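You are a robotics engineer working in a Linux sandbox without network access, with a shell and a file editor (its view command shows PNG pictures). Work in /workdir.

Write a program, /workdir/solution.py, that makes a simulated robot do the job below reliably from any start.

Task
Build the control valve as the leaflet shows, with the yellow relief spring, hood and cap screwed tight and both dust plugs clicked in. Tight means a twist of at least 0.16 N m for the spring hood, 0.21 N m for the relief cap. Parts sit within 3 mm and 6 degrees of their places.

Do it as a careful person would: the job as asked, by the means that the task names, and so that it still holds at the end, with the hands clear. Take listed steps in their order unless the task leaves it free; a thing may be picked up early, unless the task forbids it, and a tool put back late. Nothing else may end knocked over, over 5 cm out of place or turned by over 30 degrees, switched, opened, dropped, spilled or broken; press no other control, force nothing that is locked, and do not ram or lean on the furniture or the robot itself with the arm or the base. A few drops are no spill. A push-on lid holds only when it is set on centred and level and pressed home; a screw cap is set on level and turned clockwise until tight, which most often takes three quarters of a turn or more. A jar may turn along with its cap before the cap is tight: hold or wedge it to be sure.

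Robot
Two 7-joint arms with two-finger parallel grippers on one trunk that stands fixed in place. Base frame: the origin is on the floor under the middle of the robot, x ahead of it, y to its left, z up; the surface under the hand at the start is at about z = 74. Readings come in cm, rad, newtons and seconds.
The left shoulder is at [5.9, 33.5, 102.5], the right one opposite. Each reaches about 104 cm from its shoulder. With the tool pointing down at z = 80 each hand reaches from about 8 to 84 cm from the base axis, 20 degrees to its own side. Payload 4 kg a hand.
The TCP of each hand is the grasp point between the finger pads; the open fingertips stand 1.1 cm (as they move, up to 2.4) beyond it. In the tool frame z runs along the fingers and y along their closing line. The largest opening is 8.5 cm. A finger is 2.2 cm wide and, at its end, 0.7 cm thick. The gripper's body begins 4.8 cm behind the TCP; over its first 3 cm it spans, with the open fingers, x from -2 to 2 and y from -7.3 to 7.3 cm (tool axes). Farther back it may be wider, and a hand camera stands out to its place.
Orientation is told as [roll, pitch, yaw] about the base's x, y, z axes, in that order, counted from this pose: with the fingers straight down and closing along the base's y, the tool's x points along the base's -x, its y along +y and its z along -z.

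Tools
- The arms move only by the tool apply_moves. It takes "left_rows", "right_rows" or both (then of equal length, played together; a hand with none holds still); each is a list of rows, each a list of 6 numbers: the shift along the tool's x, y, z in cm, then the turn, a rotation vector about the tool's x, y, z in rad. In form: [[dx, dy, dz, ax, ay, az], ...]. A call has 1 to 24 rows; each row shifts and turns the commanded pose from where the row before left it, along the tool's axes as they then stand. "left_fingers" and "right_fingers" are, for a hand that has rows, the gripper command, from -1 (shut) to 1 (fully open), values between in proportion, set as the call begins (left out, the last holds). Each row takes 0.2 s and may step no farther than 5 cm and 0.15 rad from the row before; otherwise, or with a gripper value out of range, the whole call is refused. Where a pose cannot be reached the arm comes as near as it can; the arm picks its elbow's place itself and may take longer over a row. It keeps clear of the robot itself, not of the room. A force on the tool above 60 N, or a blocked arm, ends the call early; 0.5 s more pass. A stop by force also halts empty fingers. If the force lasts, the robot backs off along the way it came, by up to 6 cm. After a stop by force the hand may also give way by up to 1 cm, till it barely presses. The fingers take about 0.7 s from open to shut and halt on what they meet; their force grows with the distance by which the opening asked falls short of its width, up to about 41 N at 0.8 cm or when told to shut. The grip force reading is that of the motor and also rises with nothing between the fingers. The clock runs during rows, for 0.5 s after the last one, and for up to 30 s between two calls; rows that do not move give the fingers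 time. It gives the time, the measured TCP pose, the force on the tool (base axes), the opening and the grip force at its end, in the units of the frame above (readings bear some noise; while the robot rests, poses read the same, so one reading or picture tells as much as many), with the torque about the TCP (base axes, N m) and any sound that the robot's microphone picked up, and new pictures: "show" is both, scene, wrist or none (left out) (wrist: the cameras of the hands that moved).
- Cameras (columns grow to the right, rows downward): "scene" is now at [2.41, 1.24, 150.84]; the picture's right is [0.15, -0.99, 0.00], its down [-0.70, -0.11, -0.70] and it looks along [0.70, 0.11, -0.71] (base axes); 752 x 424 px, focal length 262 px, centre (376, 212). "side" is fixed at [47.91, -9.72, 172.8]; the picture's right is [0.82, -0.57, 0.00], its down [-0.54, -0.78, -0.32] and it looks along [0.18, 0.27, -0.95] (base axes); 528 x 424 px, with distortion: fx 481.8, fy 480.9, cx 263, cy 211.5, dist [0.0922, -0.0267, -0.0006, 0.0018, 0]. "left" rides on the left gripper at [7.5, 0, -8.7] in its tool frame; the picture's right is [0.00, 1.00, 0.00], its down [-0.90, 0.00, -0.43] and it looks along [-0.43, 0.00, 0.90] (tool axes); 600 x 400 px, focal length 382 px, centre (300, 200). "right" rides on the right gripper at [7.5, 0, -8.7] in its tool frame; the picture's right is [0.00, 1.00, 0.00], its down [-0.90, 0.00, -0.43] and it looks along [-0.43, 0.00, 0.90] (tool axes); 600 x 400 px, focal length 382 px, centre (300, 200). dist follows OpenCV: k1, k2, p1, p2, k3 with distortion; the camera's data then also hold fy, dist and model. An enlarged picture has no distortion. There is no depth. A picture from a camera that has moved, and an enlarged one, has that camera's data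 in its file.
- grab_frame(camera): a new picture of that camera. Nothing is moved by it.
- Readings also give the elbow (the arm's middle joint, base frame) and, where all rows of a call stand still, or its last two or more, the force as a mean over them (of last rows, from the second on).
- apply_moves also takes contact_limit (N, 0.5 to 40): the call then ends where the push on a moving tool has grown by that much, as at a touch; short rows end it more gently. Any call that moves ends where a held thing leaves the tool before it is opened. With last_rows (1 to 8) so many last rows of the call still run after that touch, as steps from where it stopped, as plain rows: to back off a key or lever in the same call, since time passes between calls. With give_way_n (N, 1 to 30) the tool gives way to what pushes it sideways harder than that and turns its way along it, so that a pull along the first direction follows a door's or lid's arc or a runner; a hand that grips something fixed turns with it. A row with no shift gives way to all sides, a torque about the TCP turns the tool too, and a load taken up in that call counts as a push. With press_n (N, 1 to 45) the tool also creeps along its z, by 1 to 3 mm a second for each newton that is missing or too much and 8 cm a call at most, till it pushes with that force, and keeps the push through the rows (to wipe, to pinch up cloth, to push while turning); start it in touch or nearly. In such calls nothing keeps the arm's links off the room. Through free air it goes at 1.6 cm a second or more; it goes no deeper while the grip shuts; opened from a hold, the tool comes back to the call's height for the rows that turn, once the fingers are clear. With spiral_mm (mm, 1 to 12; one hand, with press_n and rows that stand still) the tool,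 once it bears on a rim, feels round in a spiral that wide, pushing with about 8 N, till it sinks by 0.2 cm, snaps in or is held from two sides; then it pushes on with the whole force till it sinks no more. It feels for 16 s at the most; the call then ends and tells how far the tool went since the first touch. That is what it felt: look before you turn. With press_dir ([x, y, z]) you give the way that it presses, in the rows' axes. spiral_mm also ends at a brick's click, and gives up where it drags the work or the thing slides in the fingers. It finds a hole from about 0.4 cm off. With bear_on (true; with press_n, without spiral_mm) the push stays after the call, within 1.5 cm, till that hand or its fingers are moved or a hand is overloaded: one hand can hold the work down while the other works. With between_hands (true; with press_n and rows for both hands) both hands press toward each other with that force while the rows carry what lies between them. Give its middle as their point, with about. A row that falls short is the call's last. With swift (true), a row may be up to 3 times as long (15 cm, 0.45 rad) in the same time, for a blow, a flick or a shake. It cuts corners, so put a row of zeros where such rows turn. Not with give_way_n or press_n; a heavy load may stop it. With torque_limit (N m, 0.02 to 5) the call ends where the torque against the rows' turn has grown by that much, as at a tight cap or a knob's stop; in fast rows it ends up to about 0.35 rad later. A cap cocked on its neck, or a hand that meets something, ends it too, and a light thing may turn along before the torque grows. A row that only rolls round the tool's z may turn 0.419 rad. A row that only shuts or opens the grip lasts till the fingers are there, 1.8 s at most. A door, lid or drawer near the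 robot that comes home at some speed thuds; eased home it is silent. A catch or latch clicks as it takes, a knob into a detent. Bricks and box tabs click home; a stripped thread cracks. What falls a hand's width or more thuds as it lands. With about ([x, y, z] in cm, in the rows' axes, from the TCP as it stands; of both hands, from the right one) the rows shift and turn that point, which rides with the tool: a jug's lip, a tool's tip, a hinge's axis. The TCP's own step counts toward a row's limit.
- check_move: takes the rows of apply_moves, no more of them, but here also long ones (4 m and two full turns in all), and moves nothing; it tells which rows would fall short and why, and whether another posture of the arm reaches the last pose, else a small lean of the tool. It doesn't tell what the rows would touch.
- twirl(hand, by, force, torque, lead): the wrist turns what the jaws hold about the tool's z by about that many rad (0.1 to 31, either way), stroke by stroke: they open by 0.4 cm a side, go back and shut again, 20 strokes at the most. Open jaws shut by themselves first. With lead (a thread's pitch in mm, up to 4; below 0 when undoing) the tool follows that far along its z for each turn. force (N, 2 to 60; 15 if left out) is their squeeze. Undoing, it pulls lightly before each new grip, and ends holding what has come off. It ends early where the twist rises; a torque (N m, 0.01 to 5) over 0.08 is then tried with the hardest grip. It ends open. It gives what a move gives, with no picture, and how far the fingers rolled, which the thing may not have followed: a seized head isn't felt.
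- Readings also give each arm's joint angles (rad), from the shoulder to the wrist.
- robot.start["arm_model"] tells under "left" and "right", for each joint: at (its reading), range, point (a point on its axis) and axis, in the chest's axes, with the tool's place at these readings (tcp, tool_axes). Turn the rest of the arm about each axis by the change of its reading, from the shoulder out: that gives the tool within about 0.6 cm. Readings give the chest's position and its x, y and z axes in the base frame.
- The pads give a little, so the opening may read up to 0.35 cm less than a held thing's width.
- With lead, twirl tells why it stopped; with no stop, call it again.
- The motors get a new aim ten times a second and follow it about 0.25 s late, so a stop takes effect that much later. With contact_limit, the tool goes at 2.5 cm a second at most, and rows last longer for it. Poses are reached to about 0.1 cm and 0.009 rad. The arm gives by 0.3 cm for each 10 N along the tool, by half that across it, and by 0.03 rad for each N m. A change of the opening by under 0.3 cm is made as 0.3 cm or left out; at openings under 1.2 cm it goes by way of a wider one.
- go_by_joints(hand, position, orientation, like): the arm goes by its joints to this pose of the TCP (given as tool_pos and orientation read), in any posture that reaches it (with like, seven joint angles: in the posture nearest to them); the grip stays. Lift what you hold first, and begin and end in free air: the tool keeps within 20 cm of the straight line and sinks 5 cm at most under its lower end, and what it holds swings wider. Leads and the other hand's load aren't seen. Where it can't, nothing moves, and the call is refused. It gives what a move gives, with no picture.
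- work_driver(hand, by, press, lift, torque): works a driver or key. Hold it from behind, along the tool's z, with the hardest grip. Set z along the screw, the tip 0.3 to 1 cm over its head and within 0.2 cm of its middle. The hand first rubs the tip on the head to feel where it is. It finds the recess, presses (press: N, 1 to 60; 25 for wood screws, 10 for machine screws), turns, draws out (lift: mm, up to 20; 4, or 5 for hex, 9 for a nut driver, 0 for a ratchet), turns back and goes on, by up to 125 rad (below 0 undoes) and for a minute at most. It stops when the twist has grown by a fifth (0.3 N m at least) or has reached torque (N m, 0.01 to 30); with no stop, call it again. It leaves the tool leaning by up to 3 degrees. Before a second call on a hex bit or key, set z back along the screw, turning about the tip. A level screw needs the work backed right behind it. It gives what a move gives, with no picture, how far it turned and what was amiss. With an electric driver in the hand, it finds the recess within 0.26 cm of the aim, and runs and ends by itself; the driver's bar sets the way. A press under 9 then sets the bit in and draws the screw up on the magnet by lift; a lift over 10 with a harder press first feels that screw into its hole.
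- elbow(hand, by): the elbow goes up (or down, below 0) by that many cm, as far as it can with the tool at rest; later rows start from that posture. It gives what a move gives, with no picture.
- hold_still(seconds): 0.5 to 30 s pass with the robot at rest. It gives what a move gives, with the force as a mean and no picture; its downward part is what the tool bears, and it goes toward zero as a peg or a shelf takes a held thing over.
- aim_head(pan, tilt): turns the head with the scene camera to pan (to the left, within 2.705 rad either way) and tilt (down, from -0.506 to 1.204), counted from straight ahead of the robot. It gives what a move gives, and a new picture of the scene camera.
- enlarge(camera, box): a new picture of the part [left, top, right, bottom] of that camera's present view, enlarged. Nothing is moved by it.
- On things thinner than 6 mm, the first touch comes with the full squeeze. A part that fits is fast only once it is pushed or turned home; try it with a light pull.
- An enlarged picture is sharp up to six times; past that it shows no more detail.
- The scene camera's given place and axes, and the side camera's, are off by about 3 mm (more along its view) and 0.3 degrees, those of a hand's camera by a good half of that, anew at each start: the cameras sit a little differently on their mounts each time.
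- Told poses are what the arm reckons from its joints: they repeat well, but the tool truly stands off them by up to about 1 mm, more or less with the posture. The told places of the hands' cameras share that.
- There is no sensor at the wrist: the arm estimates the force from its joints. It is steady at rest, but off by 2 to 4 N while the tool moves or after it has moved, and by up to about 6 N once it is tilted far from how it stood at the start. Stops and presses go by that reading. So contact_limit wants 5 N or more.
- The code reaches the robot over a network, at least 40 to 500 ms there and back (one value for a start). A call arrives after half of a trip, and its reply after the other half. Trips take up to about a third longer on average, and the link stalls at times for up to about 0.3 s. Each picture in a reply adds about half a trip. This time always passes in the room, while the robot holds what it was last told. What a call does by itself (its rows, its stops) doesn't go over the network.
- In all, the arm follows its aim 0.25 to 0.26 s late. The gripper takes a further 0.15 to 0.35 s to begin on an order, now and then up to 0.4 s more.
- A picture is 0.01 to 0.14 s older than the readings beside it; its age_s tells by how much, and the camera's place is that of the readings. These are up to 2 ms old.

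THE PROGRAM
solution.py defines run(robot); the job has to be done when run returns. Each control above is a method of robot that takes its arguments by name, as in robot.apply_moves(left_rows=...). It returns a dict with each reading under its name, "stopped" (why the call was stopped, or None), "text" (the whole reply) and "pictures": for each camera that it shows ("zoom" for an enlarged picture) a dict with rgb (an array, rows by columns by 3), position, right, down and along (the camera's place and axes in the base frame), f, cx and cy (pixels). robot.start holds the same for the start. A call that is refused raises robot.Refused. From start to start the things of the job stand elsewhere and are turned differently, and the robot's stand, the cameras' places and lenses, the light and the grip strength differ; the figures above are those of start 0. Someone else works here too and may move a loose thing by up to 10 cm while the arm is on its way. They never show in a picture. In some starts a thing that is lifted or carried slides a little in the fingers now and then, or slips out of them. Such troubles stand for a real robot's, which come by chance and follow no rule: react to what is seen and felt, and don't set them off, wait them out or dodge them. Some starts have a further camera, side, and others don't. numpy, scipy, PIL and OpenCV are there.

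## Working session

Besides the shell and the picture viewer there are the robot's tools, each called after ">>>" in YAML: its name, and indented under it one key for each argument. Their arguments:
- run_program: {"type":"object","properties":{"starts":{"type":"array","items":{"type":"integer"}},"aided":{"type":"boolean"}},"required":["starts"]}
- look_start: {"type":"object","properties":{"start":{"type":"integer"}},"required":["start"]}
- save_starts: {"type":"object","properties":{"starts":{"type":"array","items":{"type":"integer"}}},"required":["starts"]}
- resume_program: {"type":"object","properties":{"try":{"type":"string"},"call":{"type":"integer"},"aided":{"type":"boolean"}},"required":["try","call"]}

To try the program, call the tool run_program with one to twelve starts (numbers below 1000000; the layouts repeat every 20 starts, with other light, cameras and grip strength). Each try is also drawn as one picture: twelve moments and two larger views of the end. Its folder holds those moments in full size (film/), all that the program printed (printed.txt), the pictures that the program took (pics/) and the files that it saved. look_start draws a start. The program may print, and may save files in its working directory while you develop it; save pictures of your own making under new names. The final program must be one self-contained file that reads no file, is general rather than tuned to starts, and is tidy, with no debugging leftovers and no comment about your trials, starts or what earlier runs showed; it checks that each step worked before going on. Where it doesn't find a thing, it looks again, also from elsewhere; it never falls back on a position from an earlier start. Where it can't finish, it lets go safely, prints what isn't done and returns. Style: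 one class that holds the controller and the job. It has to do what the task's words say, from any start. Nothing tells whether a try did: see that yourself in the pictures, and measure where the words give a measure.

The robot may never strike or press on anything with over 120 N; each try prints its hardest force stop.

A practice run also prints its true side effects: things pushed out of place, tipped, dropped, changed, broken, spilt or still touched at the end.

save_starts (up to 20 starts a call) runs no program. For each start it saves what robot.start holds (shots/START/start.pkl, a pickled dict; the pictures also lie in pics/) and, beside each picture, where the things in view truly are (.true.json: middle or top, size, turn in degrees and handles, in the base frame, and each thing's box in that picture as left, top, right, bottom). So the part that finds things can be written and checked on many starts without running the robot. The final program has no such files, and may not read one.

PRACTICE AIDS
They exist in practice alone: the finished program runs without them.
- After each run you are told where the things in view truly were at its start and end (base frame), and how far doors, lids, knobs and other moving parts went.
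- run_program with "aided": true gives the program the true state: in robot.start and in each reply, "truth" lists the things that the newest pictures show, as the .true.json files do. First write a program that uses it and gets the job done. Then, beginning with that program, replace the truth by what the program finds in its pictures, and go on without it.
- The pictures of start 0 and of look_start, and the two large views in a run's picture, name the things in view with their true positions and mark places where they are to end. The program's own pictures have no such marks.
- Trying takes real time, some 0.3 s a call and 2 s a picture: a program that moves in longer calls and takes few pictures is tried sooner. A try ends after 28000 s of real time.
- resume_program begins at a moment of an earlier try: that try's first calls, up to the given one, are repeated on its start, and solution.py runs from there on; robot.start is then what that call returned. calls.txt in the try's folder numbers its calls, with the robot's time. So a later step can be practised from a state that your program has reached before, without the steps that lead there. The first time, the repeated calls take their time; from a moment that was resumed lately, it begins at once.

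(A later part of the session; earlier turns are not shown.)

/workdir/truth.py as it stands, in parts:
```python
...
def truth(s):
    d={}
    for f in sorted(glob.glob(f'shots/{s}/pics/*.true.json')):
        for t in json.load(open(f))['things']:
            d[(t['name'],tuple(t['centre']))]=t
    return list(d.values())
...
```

```bash
cd /workdir && sed -n 420,740p core.py
```

```text
        found = self.fit(view, (points, tangents), motions, [0.6, 0.6, 0.8, 0.012], pull=0.02)
        points = points + sum(amount * motion for amount, motion in zip(found, motions))
        if self.support(view, (points, tangents)) < 0.6:
            return False
        lens.shift, lens.roll = lens.shift + found[:3], lens.roll + found[3]
        return True

    # ------------------------------------------------------------------ the valve body

    def seat(self, name):
        """The point where a bore's axis meets the top of the body."""
        return self.body.centre + SEATS[name] * self.body.axes[:, 1]

    def body_outline(self, view, covers=()):
        """The edges of the body's top that a view shows; covers are the (shape, foot, axis) of parts in the way."""
        centre, axes = self.body.centre, self.body.axes
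        corners = [centre + axes @ [x * BODY_HALF[0], y * BODY_HALF[1], 0]
                   for x, y in ((1, 1), (1, -1), (-1, -1), (-1, 1))]
        edges = [line(corners[i - 1], corners[i], 40 if i % 2 else 16) for i in range(4)]
        edges += [ring(self.seat(port), PORT_RADIUS) for port in "PT"]
        edges += [outline(neck, self.seat(name), UP, view.eye) for name, neck in NECKS.items()]
        points, tangents = joined(edges)
        clear = self.visible(view, points, 0.1)
        for shape, foot, axis in covers:
            clear &= ~behind_part(points, view.eye, shape, foot, axis)
        return points[clear], tangents[clear]

    def fit_body(self, view, reach, rise=0.0, swing=0.0, covers=()):
        """Moves the body's model onto a picture; rise and swing free its height and its turn."""
        edges = self.body_outline(view, covers)
        motions = [*np.eye(3), np.cross(UP, edges[0] - self.body.centre)]
        found = self.fit(view, edges, motions, [reach, reach, rise, swing])
        self.body = Record(centre=self.body.centre + found[:3], axes=turn(found[3] * UP) @ self.body.axes)
        return self.support(view, self.body_outline(view, covers))

    # ------------------------------------------------------------------ planning

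    def obstacles(self, without=None, seat=None):
        """All that the hand has to keep off, but for one loose part and for what stands on one seat."""
        centre, axes = self.body.centre, self.body.axes
        things = [block(centre, axes, BODY_HALF, centre[2]),
                  block(centre, axes, PLATE_HALF, self.table + PLATE_TOP + 0.6),
                  block(centre, axes, (1.4, PLATE_HALF[1]), self.table + 3.2)]
        things += [post(self.seat(name) - 3.2 * axes[:, 0], 1.5, self.table + 5.5) for name in NECKS]
        things += [post(self.seat(name), neck.profile[0][0], centre[2] + neck.profile[-1][1])
                   for name, neck in NECKS.items() if name != seat]
        things += [block(board.centre, board.axes, BOARD_HALF, self.table + BOARD_TOP) for board in self.boards]
        standing = [item for item in self.loose if item is not without]
        standing += [item for item in self.fitted if item.seat != seat]
        for item in standing:
            shape = PARTS[item.name].profile
            things.append(post(item.foot, max(r for r, _ in shape) + (0.3 if item.name == "cap" else 0),
                               item.foot[2] + shape[-1][1]))
        return np.array(things + self.leaflet)

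    def travel_height(self):
        """The height at which fingertips and what they hold pass over all parts."""
        tops = [item.foot[2] + PARTS[item.name].profile[-1][1] for item in self.loose + self.fitted]
        return max(tops + [self.body.centre[2] + 1.2]) + 1.3

    def bearing(self, hand, point):
        return np.arctan2(*(point - self.shoulder[hand])[1::-1])

    def costs(self, hand, hold, foot, rise, opening, obstacles, azimuths):
        """How awkward it is, from each azimuth, to have the hand at a part and higher up by rise."""
        points = hand_points(opening)
        costs = []
        for azimuth in azimuths:
            place, axes = self.carrying(hold, foot, azimuth)
            stretch = max(self.stretch(hand, place + z * UP, axes) for z in (0, rise))
            if stretch > FULL_REACH:
                costs.append(np.inf)
                continue
            room = clearance(place + points @ axes.T, obstacles)
            costs.append(np.inf if room < 0.1 else 3 * max(1.6 - room, 0) ** 2 + 0.4 * max(stretch - EASY_REACH, 0) ** 2
                         + 0.5 * (azimuth - self.bearing(hand, foot)) ** 2)
        return np.array(costs)

    def pick_azimuth(self, hand, lean, item):
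        """The best azimuth to take a part from, and its cost."""
        part = PARTS[item.name]
        azimuths = item.flats + np.pi / 3 * np.arange(-2, 3) if item.name == "cap" else AZIMUTHS
        azimuths = azimuths[np.abs(azimuths) <= AZIMUTHS[-1]]
        costs = self.costs(hand, self.nominal_hold(item.name, lean), item.foot, self.lift_for(item) - item.foot[2],
                           part.width + GAP, self.obstacles(without=item), azimuths)
        return azimuths[costs.argmin()], costs.min()

    def lift_for(self, item):
        """The height at which a part's foot is carried."""
        return self.body.centre[2] + 2.4 if item.name == "spool" else self.travel_height()

    def deepest(self, hold, step):
        """How low a held part can be brought before the fingertips would meet the body or its neck."""
        part = PARTS[step.name]
        corners = np.array([[x, 0, fingertip(part.width)] for x in (-PAD_HALF_WIDTH, PAD_HALF_WIDTH)])
        neck = NECKS.get(step.seat)
        floor = neck.profile[-1][1] if neck and part.width < 2 * neck.profile[0][0] else 0.0
        return max(step.rest, floor + 0.15 - ((corners - hold.foot) @ hold.axis).min())

    def place_azimuth(self, hand, hold, step):
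        """The best azimuth to put a part in from, and its cost; for a screw, that at which its strokes begin."""
        depth = self.deepest(hold, step)
        costs = self.costs(hand, hold, self.seat(step.seat) + depth * UP, step.entry - depth + 1,
                           PARTS[step.name].width + GAP, self.obstacles(seat=step.seat), AZIMUTHS)
        azimuths = AZIMUTHS
        if step.twist:
            span = round(STROKE / (AZIMUTHS[1] - AZIMUTHS[0]))
            costs = np.lib.stride_tricks.sliding_window_view(costs, span + 1).max(axis=1)
            azimuths = AZIMUTHS[span:]
        return azimuths[costs.argmin()], costs.min()

    def plan(self, item, step):
        """The hand and the lean that suit both taking a part and putting it in."""
        options = []
        for hand in HANDS:
            for lean in LEANS:
                cost = self.place_azimuth(hand, self.nominal_hold(step.name, lean), step)[1] + 6 * (lean - 0.3) ** 2
                if np.isfinite(cost):
                    options.append((cost + self.pick_azimuth(hand, lean, item)[1], hand, lean))
        return min(options, default=(np.inf, None, None))

    # ------------------------------------------------------------------ grasping

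    @staticmethod
    def nominal_hold(name, lean):
        """A part's foot and axis in tool axes when it is grasped upright with a lean."""
        part = PARTS[name]
        axis = np.array([np.sin(lean), 0.0, -np.cos(lean)])
        overlap = part.profile[-1][1] - part.take
        across = -min(0.25 + 0.3 * overlap * np.tan(lean), 0.6)
        return Record(foot=np.array([across, 0.0, fingertip(part.width)]) - part.take * axis, axis=axis)

    @staticmethod
    def carrying(hold, foot, azimuth):
        """The tool's pose that has a held part upright with its foot at a point."""
        axes = leaning(azimuth, np.arctan2(hold.axis[0], -hold.axis[2]))
        return foot - axes @ hold.foot, axes

    def fit_standing(self, view, name, foot, reach):
        """Where an upright part stands, near a guess, and how well the picture bears that out."""
        for far in (reach, 0.15):
            edges = self.seen_outline(view, PARTS[name], foot, UP)
            if len(edges[0]) < 12:
                return foot, 0.0
            foot = foot + np.r_[self.fit(view, edges, np.eye(3)[:2], [far, far]), 0]
        return foot, self.support(view, self.seen_outline(view, PARTS[name], foot, UP))

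    def fit_held(self, view, name, hold, reach=1.0):
        """How a part sits in the fingers, near a guess, and how well the picture bears that out."""
        part, tool, axes = PARTS[name], view.tool, view.tool_axes
        foot, axis = tool + axes @ hold.foot, axes @ hold.axis
        for share in (reach, 0.3):
            edges = self.seen_outline(view, part, foot, axis)
            if len(edges[0]) < 12:
                return hold, 0.0
            pivot = foot + (part.take + part.profile[-1][1]) / 2 * axis
            motions = [*axes.T, np.cross(axes[:, 1], edges[0] - pivot)]
            found = self.fit(view, edges, motions, share * np.array([0.6, 0.1, 0.6, 0.15]), pull=0.1)
            swing = turn(found[3] * axes[:, 1])
            foot, axis = pivot + swing @ (foot - pivot) + axes @ found[:3], swing @ axis
        return (Record(foot=axes.T @ (foot - tool), axis=axes.T @ axis),
                self.support(view, self.seen_outline(view, part, foot, axis)))

    def extent(self, name, foot, axis=UP):
        """Points that frame a part."""
        radius = max(r for r, _ in PARTS[name].profile)
        return np.vstack([ring(foot + z * axis, radius, axes_about(axis), 8)[0]
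                          for z in (0, PARTS[name].profile[-1][1])])

    # ------------------------------------------------------------------ the steps

    def travel(self, hand, place, axes, hang=3.2, **options):
        """Goes up, over and down to a pose; hang is how far the hand or its load reaches below the TCP."""
        here, now = self.aim[hand]
        level = max(self.travel_height() + hang, place[2])
        start, end = np.r_[here[:2], max(here[2], level), attitude(now)], np.r_[place[:2], level, attitude(axes)]
        way = np.linspace(start, end, 2 + int(abs(end[3] - start[3]) / 0.5))
        poses = [(start[:3], now)] + [(point[:3], leaning(*point[3:])) for point in way[1:]] + [(place, axes)]
        return self.follow(hand, poses, **options)

    def park(self, hand):
        if np.linalg.norm(self.aim[hand][0] - self.home(hand)[0]) > 1:
            self.travel(hand, *self.home(hand))

    def holds(self, hand, name):
        return abs(self.opening(hand) - PARTS[name].width) < 0.3

    def pick(self, hand, lean, item):
        """Takes a part.  Returns how it sits in the fingers, or None."""
        part = PARTS[item.name]
        azimuth = self.pick_azimuth(hand, lean, item)[0]
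        hold = self.nominal_hold(item.name, lean)
        over = (height_of(item.name) - part.take + 1.5) * UP
        self.fingers(hand, part.width + GAP)
        self.travel(hand, *self.carrying(hold, item.foot + over, azimuth), rest=2)
        view = self.look(hand, self.extent(item.name, item.foot), 1.0)
        foot, borne = self.fit_standing(view, item.name, item.foot, 0.8)
        self.note("pick", item.name, hand, lean, np.degrees(azimuth), foot, foot - item.foot, borne)
        if borne < 0.45:
            return None
        item.foot = foot
        place, axes = self.carrying(hold, foot, azimuth)
        self.follow(hand, [(place + over, axes)])
        if not self.follow(hand, [(place + 0.4 * UP, axes)], step=0.5, contact_limit=9):
            self.follow(hand, [(place + over, axes)])
            return None
        self.settle(hand, place, axes, 0.08)
        tool, axes = self.pose(hand)
        self.fingers(hand, 0)
        self.note("grip", self.opening(hand), self.force(hand), tool - place)
        if not self.holds(hand, item.name):
            self.fingers(hand, part.width + GAP)
            self.shift(hand, over)
            return None
        hold = Record(foot=axes.T @ (foot - tool) * [1, 0, 1], axis=hold.axis)
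        self.loose = [other for other in self.loose if other is not item]
        self.inspect(hand, item.name, hold, "gripped")
        self.shift(hand, 2.2 * UP, step=0.6, rest=2)
        return hold

    def hang(self, hold):
        return max(3.2, -hold.foot @ hold.axis)

    def check_hold(self, hand, view, name, hold):
        """The hold as a picture shows it; None if the part isn't there."""
        seen, borne = self.fit_held(view, name, hold)
        pitch = np.arctan2(np.cross(hold.axis, seen.axis)[1], hold.axis @ seen.axis)
        self.note("held", name, seen.foot - hold.foot, np.degrees(pitch), borne, self.opening(hand))
        if borne < 0.45 or not self.holds(hand, name):
            return None
        if abs(pitch) < 0.08 and name != "spool":
            middle = height_of(name) / 2
            seen = Record(foot=seen.foot + middle * (seen.axis - hold.axis), axis=hold.axis)
        return seen

    def covers(self):
        return [(PARTS[item.name], item.foot, UP) for item in self.fitted]

    def insert(self, hand, hold, step):
        """Brings a held part to its seat and lowers it there.  Returns its hold, or None."""
        name = step.name
        azimuth = self.place_azimuth(hand, hold, step)[0]
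        level = self.lift_for(step)
        self.inspect(hand, name, hold, "lifted")
        before = np.r_[self.seat(step.seat)[:2], level] - 3.5 * heading(azimuth)
        self.travel(hand, *self.carrying(hold, before, azimuth), hang=self.hang(hold) + level - self.travel_height(),
                    rest=2)
        view = self.look(hand)
        if not self.holds(hand, name):
            return None
        held = PARTS[name], view.tool + view.tool_axes @ hold.foot, view.tool_axes @ hold.axis
        old = self.body.centre
        self.note("body", self.fit_body(view, 0.3, covers=self.covers() + [held]), self.body.centre - old, np.degrees(azimuth))
        seat = self.seat(step.seat)
        depth = self.deepest(hold, step)
        self.follow(hand, [self.carrying(hold, np.r_[seat[:2], level], azimuth),
                           self.carrying(hold, seat + (step.entry + 0.7) * UP, azimuth)], rest=2)
        for attempt in range(3):
            hold = self.inspect(hand, name, hold, "above")
            if not self.holds(hand, name):
                return None
            self.settle(hand, *self.carrying(hold, seat + (step.entry + 0.3) * UP, azimuth))
            for limit in (8, 14):
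                free = self.follow(hand, [self.carrying(hold, seat + (depth - 0.05) * UP, azimuth)], step=0.3, contact_limit=limit, rest=1)
                place, axes = self.pose(hand)
                foot = place + axes @ hold.foot - seat
                self.note("inserted", name, foot, depth, self.force(hand))
                if free or not depth + (0.9 if step.twist or "plug" in name else 0.35) < foot[2] < step.entry - 0.2:
                    break
            if not free and foot[2] > depth + (0.9 if step.twist or "plug" in name else 0.35):
                self.inspect(hand, name, hold, "stuck")
                self.follow(hand, [], rest=2, press_n=10, spiral_mm=3, press_dir=(axes.T @ -UP).tolist())
                place, axes = self.pose(hand)
                foot = place + axes @ hold.foot - seat
                self.note("spiralled", name, foot, depth, self.force(hand))
                self.inspect(hand, name, hold, "spiralled")
            if foot[2] < depth + (0.9 if step.twist or "plug" in name else 0.35):
                return hold
            self.follow(hand, [self.carrying(hold, seat + (step.entry + 0.7) * UP, azimuth)], step=0.5, rest=2)
        return None

    def let_go(self, hand, step):
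        self.fingers(hand, PARTS[step.name].width + GAP)
        self.aim[hand] = self.pose(hand)
        self.fitted.append(Record(name=step.name, seat=step.seat, foot=self.seat(step.seat) + step.rest * UP))
        place = self.aim[hand][0]
        self.shift(hand, max(self.travel_height() + 3.2 - place[2], 1.0) * UP, step=1.5, rest=1)

    def screw(self, hand, hold, step, limit=0.5, strokes=40):
        """Turns a cap that sits on its neck clockwise, stroke by stroke, until it is tight."""
        seat, part = self.seat(step.seat), PARTS[step.name]
        place, axes = self.pose(hand)
        first, level = attitude(axes)[0], (place + axes @ hold.foot - seat)[2]
        stalls = 0
        for stroke in range(strokes):
            place, axes = self.aim[hand]
            start = attitude(axes)[0]
            arc = np.linspace(0, start - first + STROKE, 25)[1:]
            poses = [(seat + turn(-a * UP) @ (place - seat) - LEAD * a * UP, turn(-a * UP) @ axes) for a in arc]
            press = dict(press_n=5, press_dir=(axes.T @ -UP).tolist()) if stroke < 2 else {}
            free = self.follow(hand, poses, torque_limit=limit, **press)
            end = attitude(self.pose(hand)[1])[0]
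            self.note("stroke", step.name, stroke, free, np.degrees(start - end), self.force(hand), self.opening(hand))
            level = max(level - LEAD * (start - end), step.rest)
            stalls = stalls + 1 if not free and start - end < 0.08 else 0
            if stalls == 2:
                return True
            self.fingers(hand, part.width + GAP)
            self.aim[hand] = self.pose(hand)
            again = end + STROKE if end < first - STROKE + 0.2 else end
            self.follow(hand, [self.carrying(hold, seat + level * UP, a) for a in np.linspace(end, again, 5)[1:]],
                        swing=0.14, rest=1)
            self.fingers(hand, 0)
        return False
```

```bash
cd /workdir && cat dev.py; cat mk2.sh; echo ------; cat exp/e8.py; echo ------; cat exp/e9.py; echo -----; cat truth.py; cat mont.py
```

```text
import pickle
TRUE={'spool':'valve spool','collar':'spring collar','centring spring':'centring spring','hood':'spring hood','poppet':'relief poppet','relief spring':'yellow relief spring','washer':'copper washer','cap':'relief cap','red plug':'red dust plug','blue plug':'blue dust plug'}
class Dev(ValveBuilder):
    def __init__(s,robot):
        s.n=0; s.truth={}; s.views=[]; super().__init__(robot); s.take(robot.start)
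        s.logf=open('log.txt','w')
    def say(s,*a):
        s.logf.write(' '.join(str(np.round(x,2).tolist()) if isinstance(x,(np.ndarray,float)) else str(x) for x in (f"[{s.readings['t']}]",)+a)+'\n'); s.logf.flush()
    def take(s,r):
        T=r.get('truth') or []
        if isinstance(T,dict): T=T.get('things',[])
        for n in set(t['name'] for t in T): s.truth[n]=[t for t in T if t['name']==n]
    def tr(s,name): return [(t['centre'],t['tilt'],t['foot_top_z'],t['yaw']) for t in s.truth.get(TRUE.get(name,name),[])]
    def call(s,c,**k):
        r=super().call(c,**k)
        extra=[l for l in r['text'].split('\n') if not l.startswith(('t:','left_','right_','chest','head','left joints','right joints','stopped'))]
        if r['stopped'] or extra: s.say('   !',c,(r['stopped'] or '')[:(70 if 'as was asked' in (r['stopped'] or '') or 'amount asked' in (r['stopped'] or '') else 400)],extra)
        return r
    def look(s,hand,*a,**k):
        real=s.robot
        class P:
            def grab_frame(_,**k): r=real.grab_frame(**k); s.take(r); return r
            def enlarge(_,**k): r=real.enlarge(**k); s.take(r); return r
        s.robot=P()
        try: v=super().look(hand,*a,**k)
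        finally: s.robot=real
        s.n+=1; v.n=s.n; v.marks=[]; return v
    def support(s,view,edges):
        q=super().support(view,edges)
        if hasattr(view,'marks') and len(edges[0]):
            view.marks.append((project(view,edges[0]),q))
            im=np.ascontiguousarray(view.image.astype('u1')[...,::-1])
            for k,(px,qq) in enumerate(view.marks[-4:]):
                for u,v in px: cv2.circle(im,(int(round(u)),int(round(v))),0,[(0,255,0),(255,0,255),(0,255,255),(255,255,0)][k%4],-1)
                cv2.putText(im,f'{qq:.2f}',(5+50*k,395),0,.5,(0,255,0),1)
            cv2.imwrite(f'v{view.n:03d}.png',im)
        return q

    def note(s,*a):
        extra=()
        if a[0] in('pick',): extra=('  T',s.tr(a[1]))
        s.say(*a,*extra)
    def truth_survey(s):
        for h,y in(('left',32),('left',5),('right',-22)):
            s.fingers(h,0)
            if h=='right': s.park('left')
            s.follow(h,[(np.array([66.,y,102.]),leaning(0,.44))],rest=2); v=s.look(h); s.views.append(v)
            if y==5:
                im=v.soft; m=((im[...,2]>1.35*im[...,0])&(im[...,2]>1.12*im[...,1])).astype('u1'); m=cv2.morphologyEx(m,cv2.MORPH_CLOSE,np.ones((7,7)))
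                n,l,st,c=cv2.connectedComponentsWithStats(m); k=1+st[1:,4].argmax(); px=np.argwhere(l==k)[:,::-1]
                r=np.c_[(px-v.centre)/v.f,np.ones(len(px))]@v.axes.T; P=v.eye+r*((81.4-v.eye[2])/r[:,2:])
                c=cv2.minAreaRect(P[:,:2].astype('f4'))[0]
                s.body=Record(centre=np.r_[c,81.4],axes=np.eye(3)); s.say('rough body',np.array(c))
                s.follow(h,[(np.array([c[0]-3,c[1],92.]),leaning(0,.44))],rest=2)
                v=s.look(h); s.say('body',s.fit_body(v,1.5,.6,.05),s.fit_body(v,.1,.2,.01),s.body.centre,s.body.axes[0])
                s.table=s.body.centre[2]-BODY_TOP
                s.follow(h,[(np.array([66.,y,102.]),leaning(0,.44))])
        s.park('right')
        s.from_truth()
    def from_truth(s):
        INV={v:k for k,v in TRUE.items()}; INV['green relief spring']='relief spring'
        s.loose=[]; s.boards=[]
        for n,ts in s.truth.items():
            for t in ts:
                if n in INV:
                    if t['foot_top_z'][1]>81.5 and abs(t['centre'][0]-s.body.centre[0])<1 and abs(t['centre'][1]-s.body.centre[1])<9: continue
                    s.loose.append(Record(name=INV[n],foot=np.r_[t['centre'][:2],t['foot_top_z'][0]],flats=np.radians((t['yaw']+90+30)%60-30),green='green' in n))
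                elif 'board' in n: s.boards.append(Record(centre=np.array(t['centre']),axes=turn(np.radians(t['yaw']+90)*UP)))
        s.say('loose',[(i.name,i.foot.tolist()) for i in s.loose],len(s.boards))
    def moment(s,h,about):
        p=s.pose(h)[0]; M=np.array(s.readings[h+'_moment']); return M[2]+np.cross((p-about)/100,s.force(h))[2]
    def fetch(s,step):
        for k in range(3):
            its=[i for i in s.loose if i.name==step.name and not i.green]
            if not its: s.say('NOT FOUND',step.name); return None
            c,h,l=s.plan(its[0],step)
            s.say('==',step.name,c,h,l)
            if not np.isfinite(c): return None
            s.park([o for o in HANDS if o!=h][0])
            hold=s.pick(h,l,its[0])
            if hold is not None: break
            s.travel(h,np.r_[s.aim[h][0][:2]-[4,0],100.],leaning(0,.5),rest=1); s.look(h); s.from_truth()
        else: return None
        hold=s.insert(h,hold,step)
        if hold is None: s.look(h); s.say('FAILED',step.name,s.tr(step.name)); return None
        return h,hold

    def checkpoint(s,tag,**extra):
        st={k:v for k,v in s.__dict__.items() if k not in('robot','logf','views','readings','n','records')}
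        st['extra']=extra; pickle.dump(st,open(f'cp_{tag}.pkl','wb')); s.say('CHECKPOINT',tag)
    def restore(s,path):
        s.__dict__.update(pickle.load(open(path,'rb'))); return s.extra

    def inspect(s,h,name,hold,tag):
        p,R=s.pose(h)
        v=s.look(h,s.extent(name,p+R@hold.foot,R@hold.axis),.8)
        seen,q=s.fit_held(v,name,hold)
        pitch=np.arctan2(np.cross(hold.axis,seen.axis)[1],hold.axis@seen.axis)
        mid=v.tool+v.tool_axes@(hold.foot+hold.axis*height_of(name)/2)
        ts=s.truth.get(TRUE[name],[]); t=min(ts,key=lambda t:np.linalg.norm(t['centre']-mid))
        az=attitude(R)[0]; e=turn(-az*UP)@(t['centre']-mid)
        s.say('  ',tag,name,f'v{v.n}','TRUTH-model',e,'tilt',t['tilt'],'| fit',seen.foot-hold.foot,np.degrees(pitch),q,'w',s.opening(h))
        s.records=getattr(s,'records',[])+[dict(tag=tag,name=name,hand=h,hold=hold,n=v.n,t=s.readings['t'],truth=t,err=e,view={k:getattr(v,k) for k in('f','centre','eye','axes','tool','tool_axes','opening')})]
        cv2.imwrite(f'r{v.n:03d}.png',v.image.astype('u1')[...,::-1]); pickle.dump(s.records,open('records.pkl','wb'))
        if np.linalg.norm(e)>.3 and np.linalg.norm(e)<2:
            s.say('   SLIDE corrected by truth'); return Record(foot=hold.foot+v.tool_axes.T@(t['centre']-mid)*[1,0,1],axis=hold.axis)
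        return hold
#!/bin/bash
cat /workdir/core.py /workdir/dev.py $1 > /workdir/solution.py
------
def run(robot):
    s=Dev(robot)
    for h in HANDS: s.take_posture(h)
    for h in HANDS: s.say('calib',s.calibrate(h),s.lens[h].shift,s.lens[h].roll*10)
    s.truth_survey()
    for k,step in enumerate(STEPS):
        s.checkpoint(f'{k}')
        r=s.fetch(step)
        if r is None:
            for h in HANDS:
                if s.opening(h)<4 and s.opening(h)>.4 and np.linalg.norm(s.aim[h][0]-s.home(h)[0])>1: return
            continue
        h,hold=r
        if step.name=='cap': s.checkpoint('cap',h=h,hold=hold)
        if step.twist: s.say('tight',s.screw(h,hold,step,strokes=2))
        if 'plug' in step.name:
            for f in (12,25):
                p,R=s.pose(h); s.follow(h,[],rest=10,press_n=f,press_dir=(R.T@-UP).tolist())
                p,R=s.pose(h); s.say('pressed',f,p+R@hold.foot-s.seat(step.seat),s.force(h))
        s.let_go(h,step); s.look(h); s.say('after',s.tr(step.name))
        if 'plug' in step.name:
            s.fingers(h,0); R=s.aim[h][1]; tip=np.array([-1.0,0,2.41]); top=s.seat(step.seat)+1.9*UP
            s.follow(h,[(top+3*UP-R@tip,R),(top+.3*UP-R@tip,R)],rest=1)
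            s.follow(h,[],rest=16,press_n=45,press_dir=(R.T@-UP).tolist())
            p,R=s.pose(h); s.say('pressed top',p+R@tip-s.seat(step.seat),s.force(h))
            s.shift(h,9*UP); s.fingers(h,6); s.look(h); s.say('after',s.tr(step.name))
------
def resume(robot,path):
    s=Dev.__new__(Dev); s.robot=robot; s.readings=dict(robot.start); s.logf=open('log.txt','w'); s.n=0; s.views=[]
    return s,s.restore(path)
def run(robot):
    s,e=resume(robot,'/workdir/runs/012_start5/cp_cap.pkl'); h,hold=e['h'],e['hold']; step=STEPS[8]
    seat=s.seat('relief'); az=attitude(s.aim[h][1])[0]
    def foot():
        p,R=s.pose(h); return p+R@hold.foot-seat
    s.say('rest',foot())
    for off in([.2,0,0],[-.2,0,0],[0,.25,0],[0,-.25,0],[.25,.2,0],[0,0,0]):
        s.follow(h,[s.carrying(hold,seat+1.7*UP,az)],step=.5); s.settle(h,*s.carrying(hold,seat+off+1.6*UP,az))
        s.follow(h,[s.carrying(hold,seat+off+.3*UP,az)],step=.2,contact_limit=6); s.say('touch',off,foot(),s.force(h))
        R=s.pose(h)[1]
        s.follow(h,[],rest=2,press_n=9,spiral_mm=4,press_dir=(R.T@-UP).tolist()); s.say('spiral',foot(),s.force(h),s.readings['text'][:0])
        s.inspect(h,'cap',hold,'sp')
    s.say('tight',s.screw(h,hold,step,limit=.5)); s.look(h); s.say(s.tr('cap'))
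    for k,lim in enumerate((.5,.7,.9,1.2,1.5,2,3,4)):
        p,R=s.aim[h]
        poses=[(seat+turn(-a*UP)@(p-seat),turn(-a*UP)@R) for a in np.linspace(0,np.radians(20),21)[1:]]
        ok=s.follow(h,poses,swing=.1,torque_limit=lim)
        q,Q=s.pose(h); s.say('strip',lim,ok,np.degrees(attitude(Q)[0]-attitude(R)[0]),'F',s.force(h),s.moment(h,seat),s.opening(h))
        s.fingers(h,4.2); s.look(h); s.say(s.tr('cap')); s.aim[h]=s.pose(h)
        s.fingers(h,0)
    s.fingers(h,5)
-----
import json,glob,pickle
import numpy as np
def truth(s):
    d={}
    for f in sorted(glob.glob(f'shots/{s}/pics/*.true.json')):
        for t in json.load(open(f))['things']:
            d[(t['name'],tuple(t['centre']))]=t
    return list(d.values())
if __name__=='__main__':
  for s in range(20):
    st=pickle.load(open(f'shots/{s}/start.pkl','rb'))
    print('---',s,list(st['pictures']),st['left_tool_pos'],st['right_tool_pos'],st['chest position'],st['head pan, tilt'])
    for t in sorted(truth(s),key=lambda t:t['name']):
        print('   ',t['name'],t['centre'],t['size'],t['yaw'],t['tilt'],t['foot_top_z'], {k:v for k,v in t.items() if k not in('name','centre','size','yaw','tilt','foot_top_z','box')})
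import sys,cv2,numpy as np
def mont(files,out,cols=3,w=None):
    ims=[cv2.imread(f) if isinstance(f,str) else f for f in files]
    W=w or max(i.shape[1] for i in ims)
    ims=[cv2.resize(i,(W,int(i.shape[0]*W/i.shape[1])),interpolation=cv2.INTER_AREA) for i in ims]
    H=max(i.shape[0] for i in ims); rows=(len(ims)+cols-1)//cols
    M=np.zeros((rows*H,cols*W,3),'u1')
    for k,i in enumerate(ims):
        if isinstance(files[k],str): cv2.putText(i,files[k].split('/')[-1][:-4],(3,14),0,.45,(0,255,255),1)
        M[k//cols*H:k//cols*H+i.shape[0],k%cols*W:k%cols*W+W]=i
    cv2.imwrite(out,M)
if __name__=='__main__':
    mont(sys.argv[3:],'/workdir/tmp/m.png',int(sys.argv[1]),int(sys.argv[2]) or None)
```

View /workdir/start0/pics/000_scene.png

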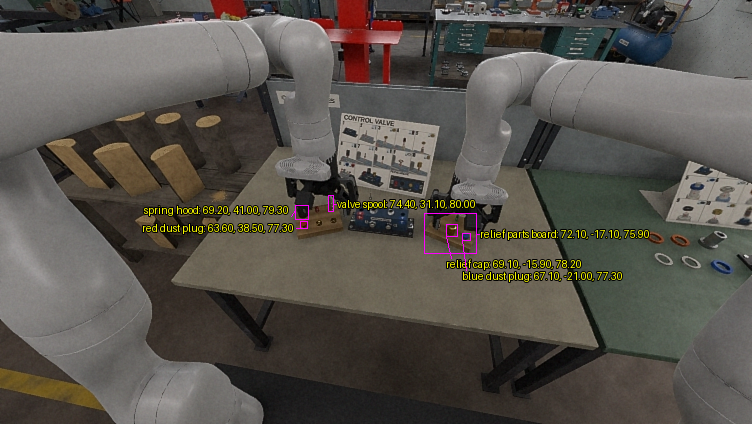

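```bash
cd /workdir && ls runs/012_start5 | head -30; ls runs/012_start5/pics | head -20; head -30 runs/012_start5/log.txt | cut -c1-260; python3 - <<'E'
import truth
for s in range(20):
    T=truth.truth(s)
    print(s,' | '.join(f"{t['name'].split()[-1] if 'board' not in t['name'] else t['name'][:3]+'B'} {t['centre'][0]:.0f},{t['centre'][1]:.0f}"+(f" y{t['yaw']:.0f}" if 'board' in t['name'] or 'leaf' in t['name'] else '') for t in sorted(T,key=lambda t:t['name'])))
E
```

```text
calls.txt
cp_0.pkl
cp_1.pkl
cp_10.pkl
cp_2.pkl
cp_3.pkl
cp_4.pkl
cp_5.pkl
cp_6.pkl
cp_7.pkl
cp_8.pkl
cp_9.pkl
cp_cap.pkl
film
film.png
log.txt
pics
printed.txt
r008.png
r009.png
r011.png
r014.png
r015.png
r017.png
r020.png
r021.png
r023.png
r026.png
r027.png
r029.png
000_left.json
000_left.png
000_right.json
000_right.png
000_scene.json
000_scene.png
000_side.json
000_side.png
006_left.json
006_left.png
008_right.json
008_right.png
012_left.json
012_left.png
016_left.json
016_left.png
018_left.json
018_left.png
025_right.json
025_right.png
[17.3] calib True [-0.11, -0.14, 0.0] 0.02
[19.2] calib True [0.1, 0.21, 0.02] -0.01
[28.1] rough body [71.08, 5.12]
[30.3] body 0.98 0.99 [71.06, 5.04, 81.38] [1.0, -0.0, 0.0]
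[43.0] loose [('spool', [70.0, 29.0, 74.5]), ('red plug', [62.3, 39.6, 76.4]), ('blue plug', [66.2, -30.6, 76.4]), ('relief spring', [72.8, -28.3, 76.4]), ('centring spring', [69.6, 34.5, 76.4]), ('cap', [64.4, -25.4, 76.4]), ('relief spring', [71.1, -23.1, 76
[43.0] CHECKPOINT 0
[43.0] == spool 0.01 left 0.33
[47.6] pick spool left 0.33 -7.5 [70.0, 29.01, 74.5] [-0.0, 0.01, 0.0] 0.97   T [([70.0, 29.0, 80.0], 0, [74.5, 85.5], -86.0)]
[54.0] grip 0.96 [-0.3, 0.0, 0.2] [-0.01, -0.02, -0.01]
[54.0]    gripped spool v8 TRUTH-model [0.0, -0.07, 0.04] tilt 0 | fit [0.06, -0.0, 0.03] 0.29 0.88 w 0.96
[56.3]    lifted spool v9 TRUTH-model [0.0, -0.08, 0.09] tilt 0 | fit [0.07, 0.01, -0.02] 0.16 0.92 w 0.96
[60.0] body 0.97 [-0.01, 0.01, 0.0] -22.5
[62.1]    above spool v11 TRUTH-model [0.06, -0.01, 0.06] tilt 0 | fit [0.06, 0.0, -0.03] 0.11 0.9 w 0.96
[71.8] inserted spool [-0.01, -0.03, -5.75] -5.8 [0.4, -2.9, 0.5]
[74.6] after [([71.0, 8.2, 81.1], 0, [75.6, 86.6], -101.0)]
[74.6] CHECKPOINT 1
[74.6] == collar 0.1 left 0.25
[80.1] pick collar left 0.25 -22.5 [63.07, 28.55, 76.4] [0.07, 0.05, 0.0] 0.71   T [([63.0, 28.5, 76.8], 0, [76.4, 77.2], -86.0), ([62.6, 34.0, 76.8], 0, [76.4, 77.2], -86.0)]
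[85.4] grip 2.29 [0.2, -0.4, 0.7] [-0.04, -0.03, -0.05]
[85.4]    gripped collar v14 TRUTH-model [-0.07, -0.03, -0.0] tilt 0 | fit [-0.25, -0.0, 0.2] -4.07 0.84 w 2.29
[87.7]    lifted collar v15 TRUTH-model [-0.13, -0.04, 0.02] tilt 0 | fit [-0.29, 0.0, 0.25] -1.99 0.94 w 2.29
[91.5] body 0.98 [-0.01, 0.01, 0.0] -22.5
[93.7]    above collar v17 TRUTH-model [-0.05, -0.04, 0.02] tilt 0 | fit [-0.21, 0.0, 0.12] -1.88 0.86 w 2.29
[99.7] inserted collar [0.04, -0.04, 1.02] 1.0 [1.2, -0.2, 2.2]
[103.0] after [([71.0, 8.2, 82.8], 0, [82.4, 83.2], -87.0), ([62.6, 34.0, 76.8], 0, [76.4, 77.2], -86.0)]
[103.0] CHECKPOINT 2
[103.0] == centring spring 0.69 left 0.33
[109.9] pick centring spring left 0.33 67.5 [69.62, 34.53, 76.4] [0.02, 0.03, 0.0] 0.8   T [([69.6, 34.5, 77.6], 0, [76.4, 78.8], -86.0)]
[115.9] grip 1.67 [-0.8, 0.0, -1.2] [0.04, -0.01, 0.01]
[115.9]    gripped centring spring v20 TRUTH-model [-0.15, -0.0, 0.06] tilt 0 | fit [-0.15, -0.0, 0.11] -1.64 0.75 w 1.67
0 plug 67,-21 | spring 72,36 | washer 71,-11 | spring 76,-18 | plug 64,38 | cap 69,-16 | relB 72,-17 y-112 | poppet 85,17 | collar 68,28 | collar 66,33 | hood 69,41 | spool 74,31 | spring 74,-24
1 plug 69,-25 | spring 74,33 | washer 70,-14 | plug 66,37 | cap 70,-20 | poppet 85,4 | spoB 70,32 y-79 | collar 68,26 | collar 67,31 | hood 72,38 | spool 74,27 | spring 76,-26
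2 plug 67,-34 | spring 68,30 | washer 65,-23 | spring 73,-27 | plug 58,30 | cap 66,-29 | relB 69,-28 y-77 | poppet 78,6 | spoB 64,27 y-55 | collar 65,21 | collar 62,26 | hood 64,34 | spool 71,25 | spring 74,-32
3 plug 68,-33 | spring 69,26 | washer 72,-23 | spring 76,-31 | plug 60,27 | cap 70,-28 | relB 73,-30 y-112 | poppet 70,-10 | spoB 66,24 y-57 | collar 66,18 | collar 63,23 | hood 65,31 | spool 72,22 | spring 74,-36
4 plug 55,-24 | spring 70,31 | washer 57,-13 | spring 63,-20 | plug 61,33 | cap 56,-18 | relB 59,-19 y-103 | poppet 54,-8 | spoB 66,29 y-61 | collar 66,23 | collar 63,28 | hood 66,36 | spool 72,26 | spring 62,-25
5 plug 66,-31 | spring 70,34 | washer 63,-20 | spring 71,-23 | plug 62,40 | cap 64,-25 | relB 68,-24 y-71 | poppet 60,7 | collar 63,28 | collar 63,34 | hood 68,40 | spool 70,29 | spring 73,-28
6 plug 71,-30 | spring 68,31 | washer 71,-19 | spring 78,-25 | plug 60,34 | cap 71,-25 | relB 74,-25 y-90 | poppet 63,-18 | spoB 65,30 y-70 | collar 64,23 | collar 62,28 | hood 66,36 | spool 70,26 | spring 78,-30
7 plug 74,-25 | spring 62,22 | washer 74,-14 | spring 81,-19 | plug 57,30 | cap 74,-19 | relB 77,-19 y-89 | poppet 59,-26 | spoB 58,24 y-110 | collar 53,19 | collar 55,25 | hood 63,28 | spool 60,17 | spring 81,-25
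8 plug 59,-28 | spring 74,36 | washer 59,-17 | spring 66,-23 | plug 66,39 | cap 59,-23 | relB 62,-23 y-91 | poppet 67,-6 | spoB 70,35 y-73 | collar 69,29 | collar 67,34 | hood 72,41 | spool 76,31 | spring 66,-28
9 plug 71,-27 | spring 71,34 | washer 72,-16 | spring 79,-22 | plug 63,38 | cap 72,-21 | relB 75,-22 y-96 | poppet 74,-6 | spoB 67,33 y-77 | collar 66,27 | collar 64,33 | hood 69,40 | spool 72,29 | spring 78,-27
10 plug 63,-20 | spring 70,40 | washer 63,-8 | spring 70,-14 | plug 67,48 | cap 63,-14 | relB 66,-14 y-88 | poppet 86,-12 | collar 61,38 | collar 64,43 | hood 72,45 | spool 68,35 | spring 70,-19
11 plug 71,-26 | spring 72,29 | washer 71,-15 | leaflet 89,12 y-91 | plug 66,36 | cap 71,-20 | poppet 60,-5 | spoB 68,30 y-101 | collar 64,25 | collar 65,30 | hood 72,35 | spool 70,24 | spring 78,-26
12 plug 69,-27 | spring 71,33 | washer 76,-18 | plug 63,38 | cap 72,-22 | poppet 78,-9 | spoB 67,33 y-84 | collar 64,27 | collar 64,33 | hood 69,39 | spool 71,28 | spring 74,-31
13 plug 59,-27 | spring 76,33 | washer 61,-16 | spring 67,-23 | plug 67,34 | cap 60,-22 | relB 63,-23 y-102 | poppet 60,-8 | collar 74,25 | collar 70,29 | hood 72,37 | spool 79,29 | spring 66,-29
14 plug 71,-21 | spring 63,40 | washer 67,-11 | plug 54,42 | cap 69,-16 | poppet 64,22 | spoB 59,38 y-64 | collar 59,32 | collar 56,37 | hood 60,45 | spool 65,35 | spring 77,-18
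15 plug 62,-12 | spring 74,39 | washer 65,-1 | spring 70,-8 | plug 69,46 | cap 63,-6 | relB 66,-7 y-106 | poppet 73,-22 | spoB 70,40 y-107 | collar 65,36 | collar 67,41 | hood 75,45 | spool 72,34 | spring 68,-14
16 plug 71,-26 | spring 68,32 | washer 75,-16 | spring 79,-23 | plug 61,37 | cap 73,-21 | relB 76,-22 y-110 | poppet 67,15 | spoB 64,32 y-85 | collar 62,26 | collar 61,32 | hood 67,38 | spool 69,27 | spring 78,-28
17 plug 65,-19 | spring 75,43 | washer 67,-9 | spring 73,-15 | plug 67,47 | cap 66,-14 | relB 69,-14 y-99 | poppet 80,9 | collar 69,36 | collar 68,42 | hood 73,48 | spool 76,38 | spring 72,-20
18 plug 61,-24 | spring 66,35 | washer 62,-12 | spring 68,-18 | plug 58,40 | cap 61,-18 | relB 64,-18 y-92 | poppet 84,-14 | spoB 62,34 y-85 | collar 59,29 | collar 58,34 | hood 64,40 | spool 66,29 | spring 68,-24
19 plug 58,-23 | spring 67,39 | washer 59,-12 | spring 65,-18 | plug 58,42 | cap 58,-17 | relB 62,-18 y-99 | poppet 80,9 | spoB 63,38 y-73 | collar 62,31 | collar 60,37 | hood 64,44 | spool 68,34 | spring 65,-24
```

```bash
cd /workdir && python3 mont.py 3 600 runs/012_start5/pics/012_left.png runs/012_start5/pics/016_left.png runs/012_start5/pics/025_right.png runs/012_start11/pics/012_left.png runs/012_start11/pics/016_left.png runs/012_start11/pics/025_right.png runs/012_start7/pics/012_left.png runs/012_start7/pics/016_left.png runs/012_start7/pics/025_right.png; ls runs/012_start11/pics | head -20
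```

```text
000_left.json
000_left.png
000_right.json
000_right.png
000_scene.json
000_scene.png
000_side.json
000_side.png
006_left.json
006_left.png
008_right.json
008_right.png
012_left.json
012_left.png
016_left.json
016_left.png
018_left.json
018_left.png
025_right.json
025_right.png[ WARN:0@0.052] global loadsave.cpp:275 findDecoder imread_('runs/012_start7/pics/016_left.png'): can't open/read file: check file path/integrity
[ WARN:0@0.052] global loadsave.cpp:275 findDecoder imread_('runs/012_start7/pics/025_right.png'): can't open/read file: check file path/integrity
Traceback (most recent call last):
  File "/workdir/mont.py", line 13, in <module>
    mont(sys.argv[3:],'/workdir/tmp/m.png',int(sys.argv[1]),int(sys.argv[2]) or None)
    ~~~~^^^^^^^^^^^^^^^^^^^^^^^^^^^^^^^^^^^^^^^^^^^^^^^^^^^^^^^^^^^^^^^^^^^^^^^^^^^^^
  File "/workdir/mont.py", line 5, in mont
    ims=[cv2.resize(i,(W,int(i.shape[0]*W/i.shape[1])),interpolation=cv2.INTER_AREA) for i in ims]
                             ^^^^^^^
AttributeError: 'NoneType' object has no attribute 'shape'
```

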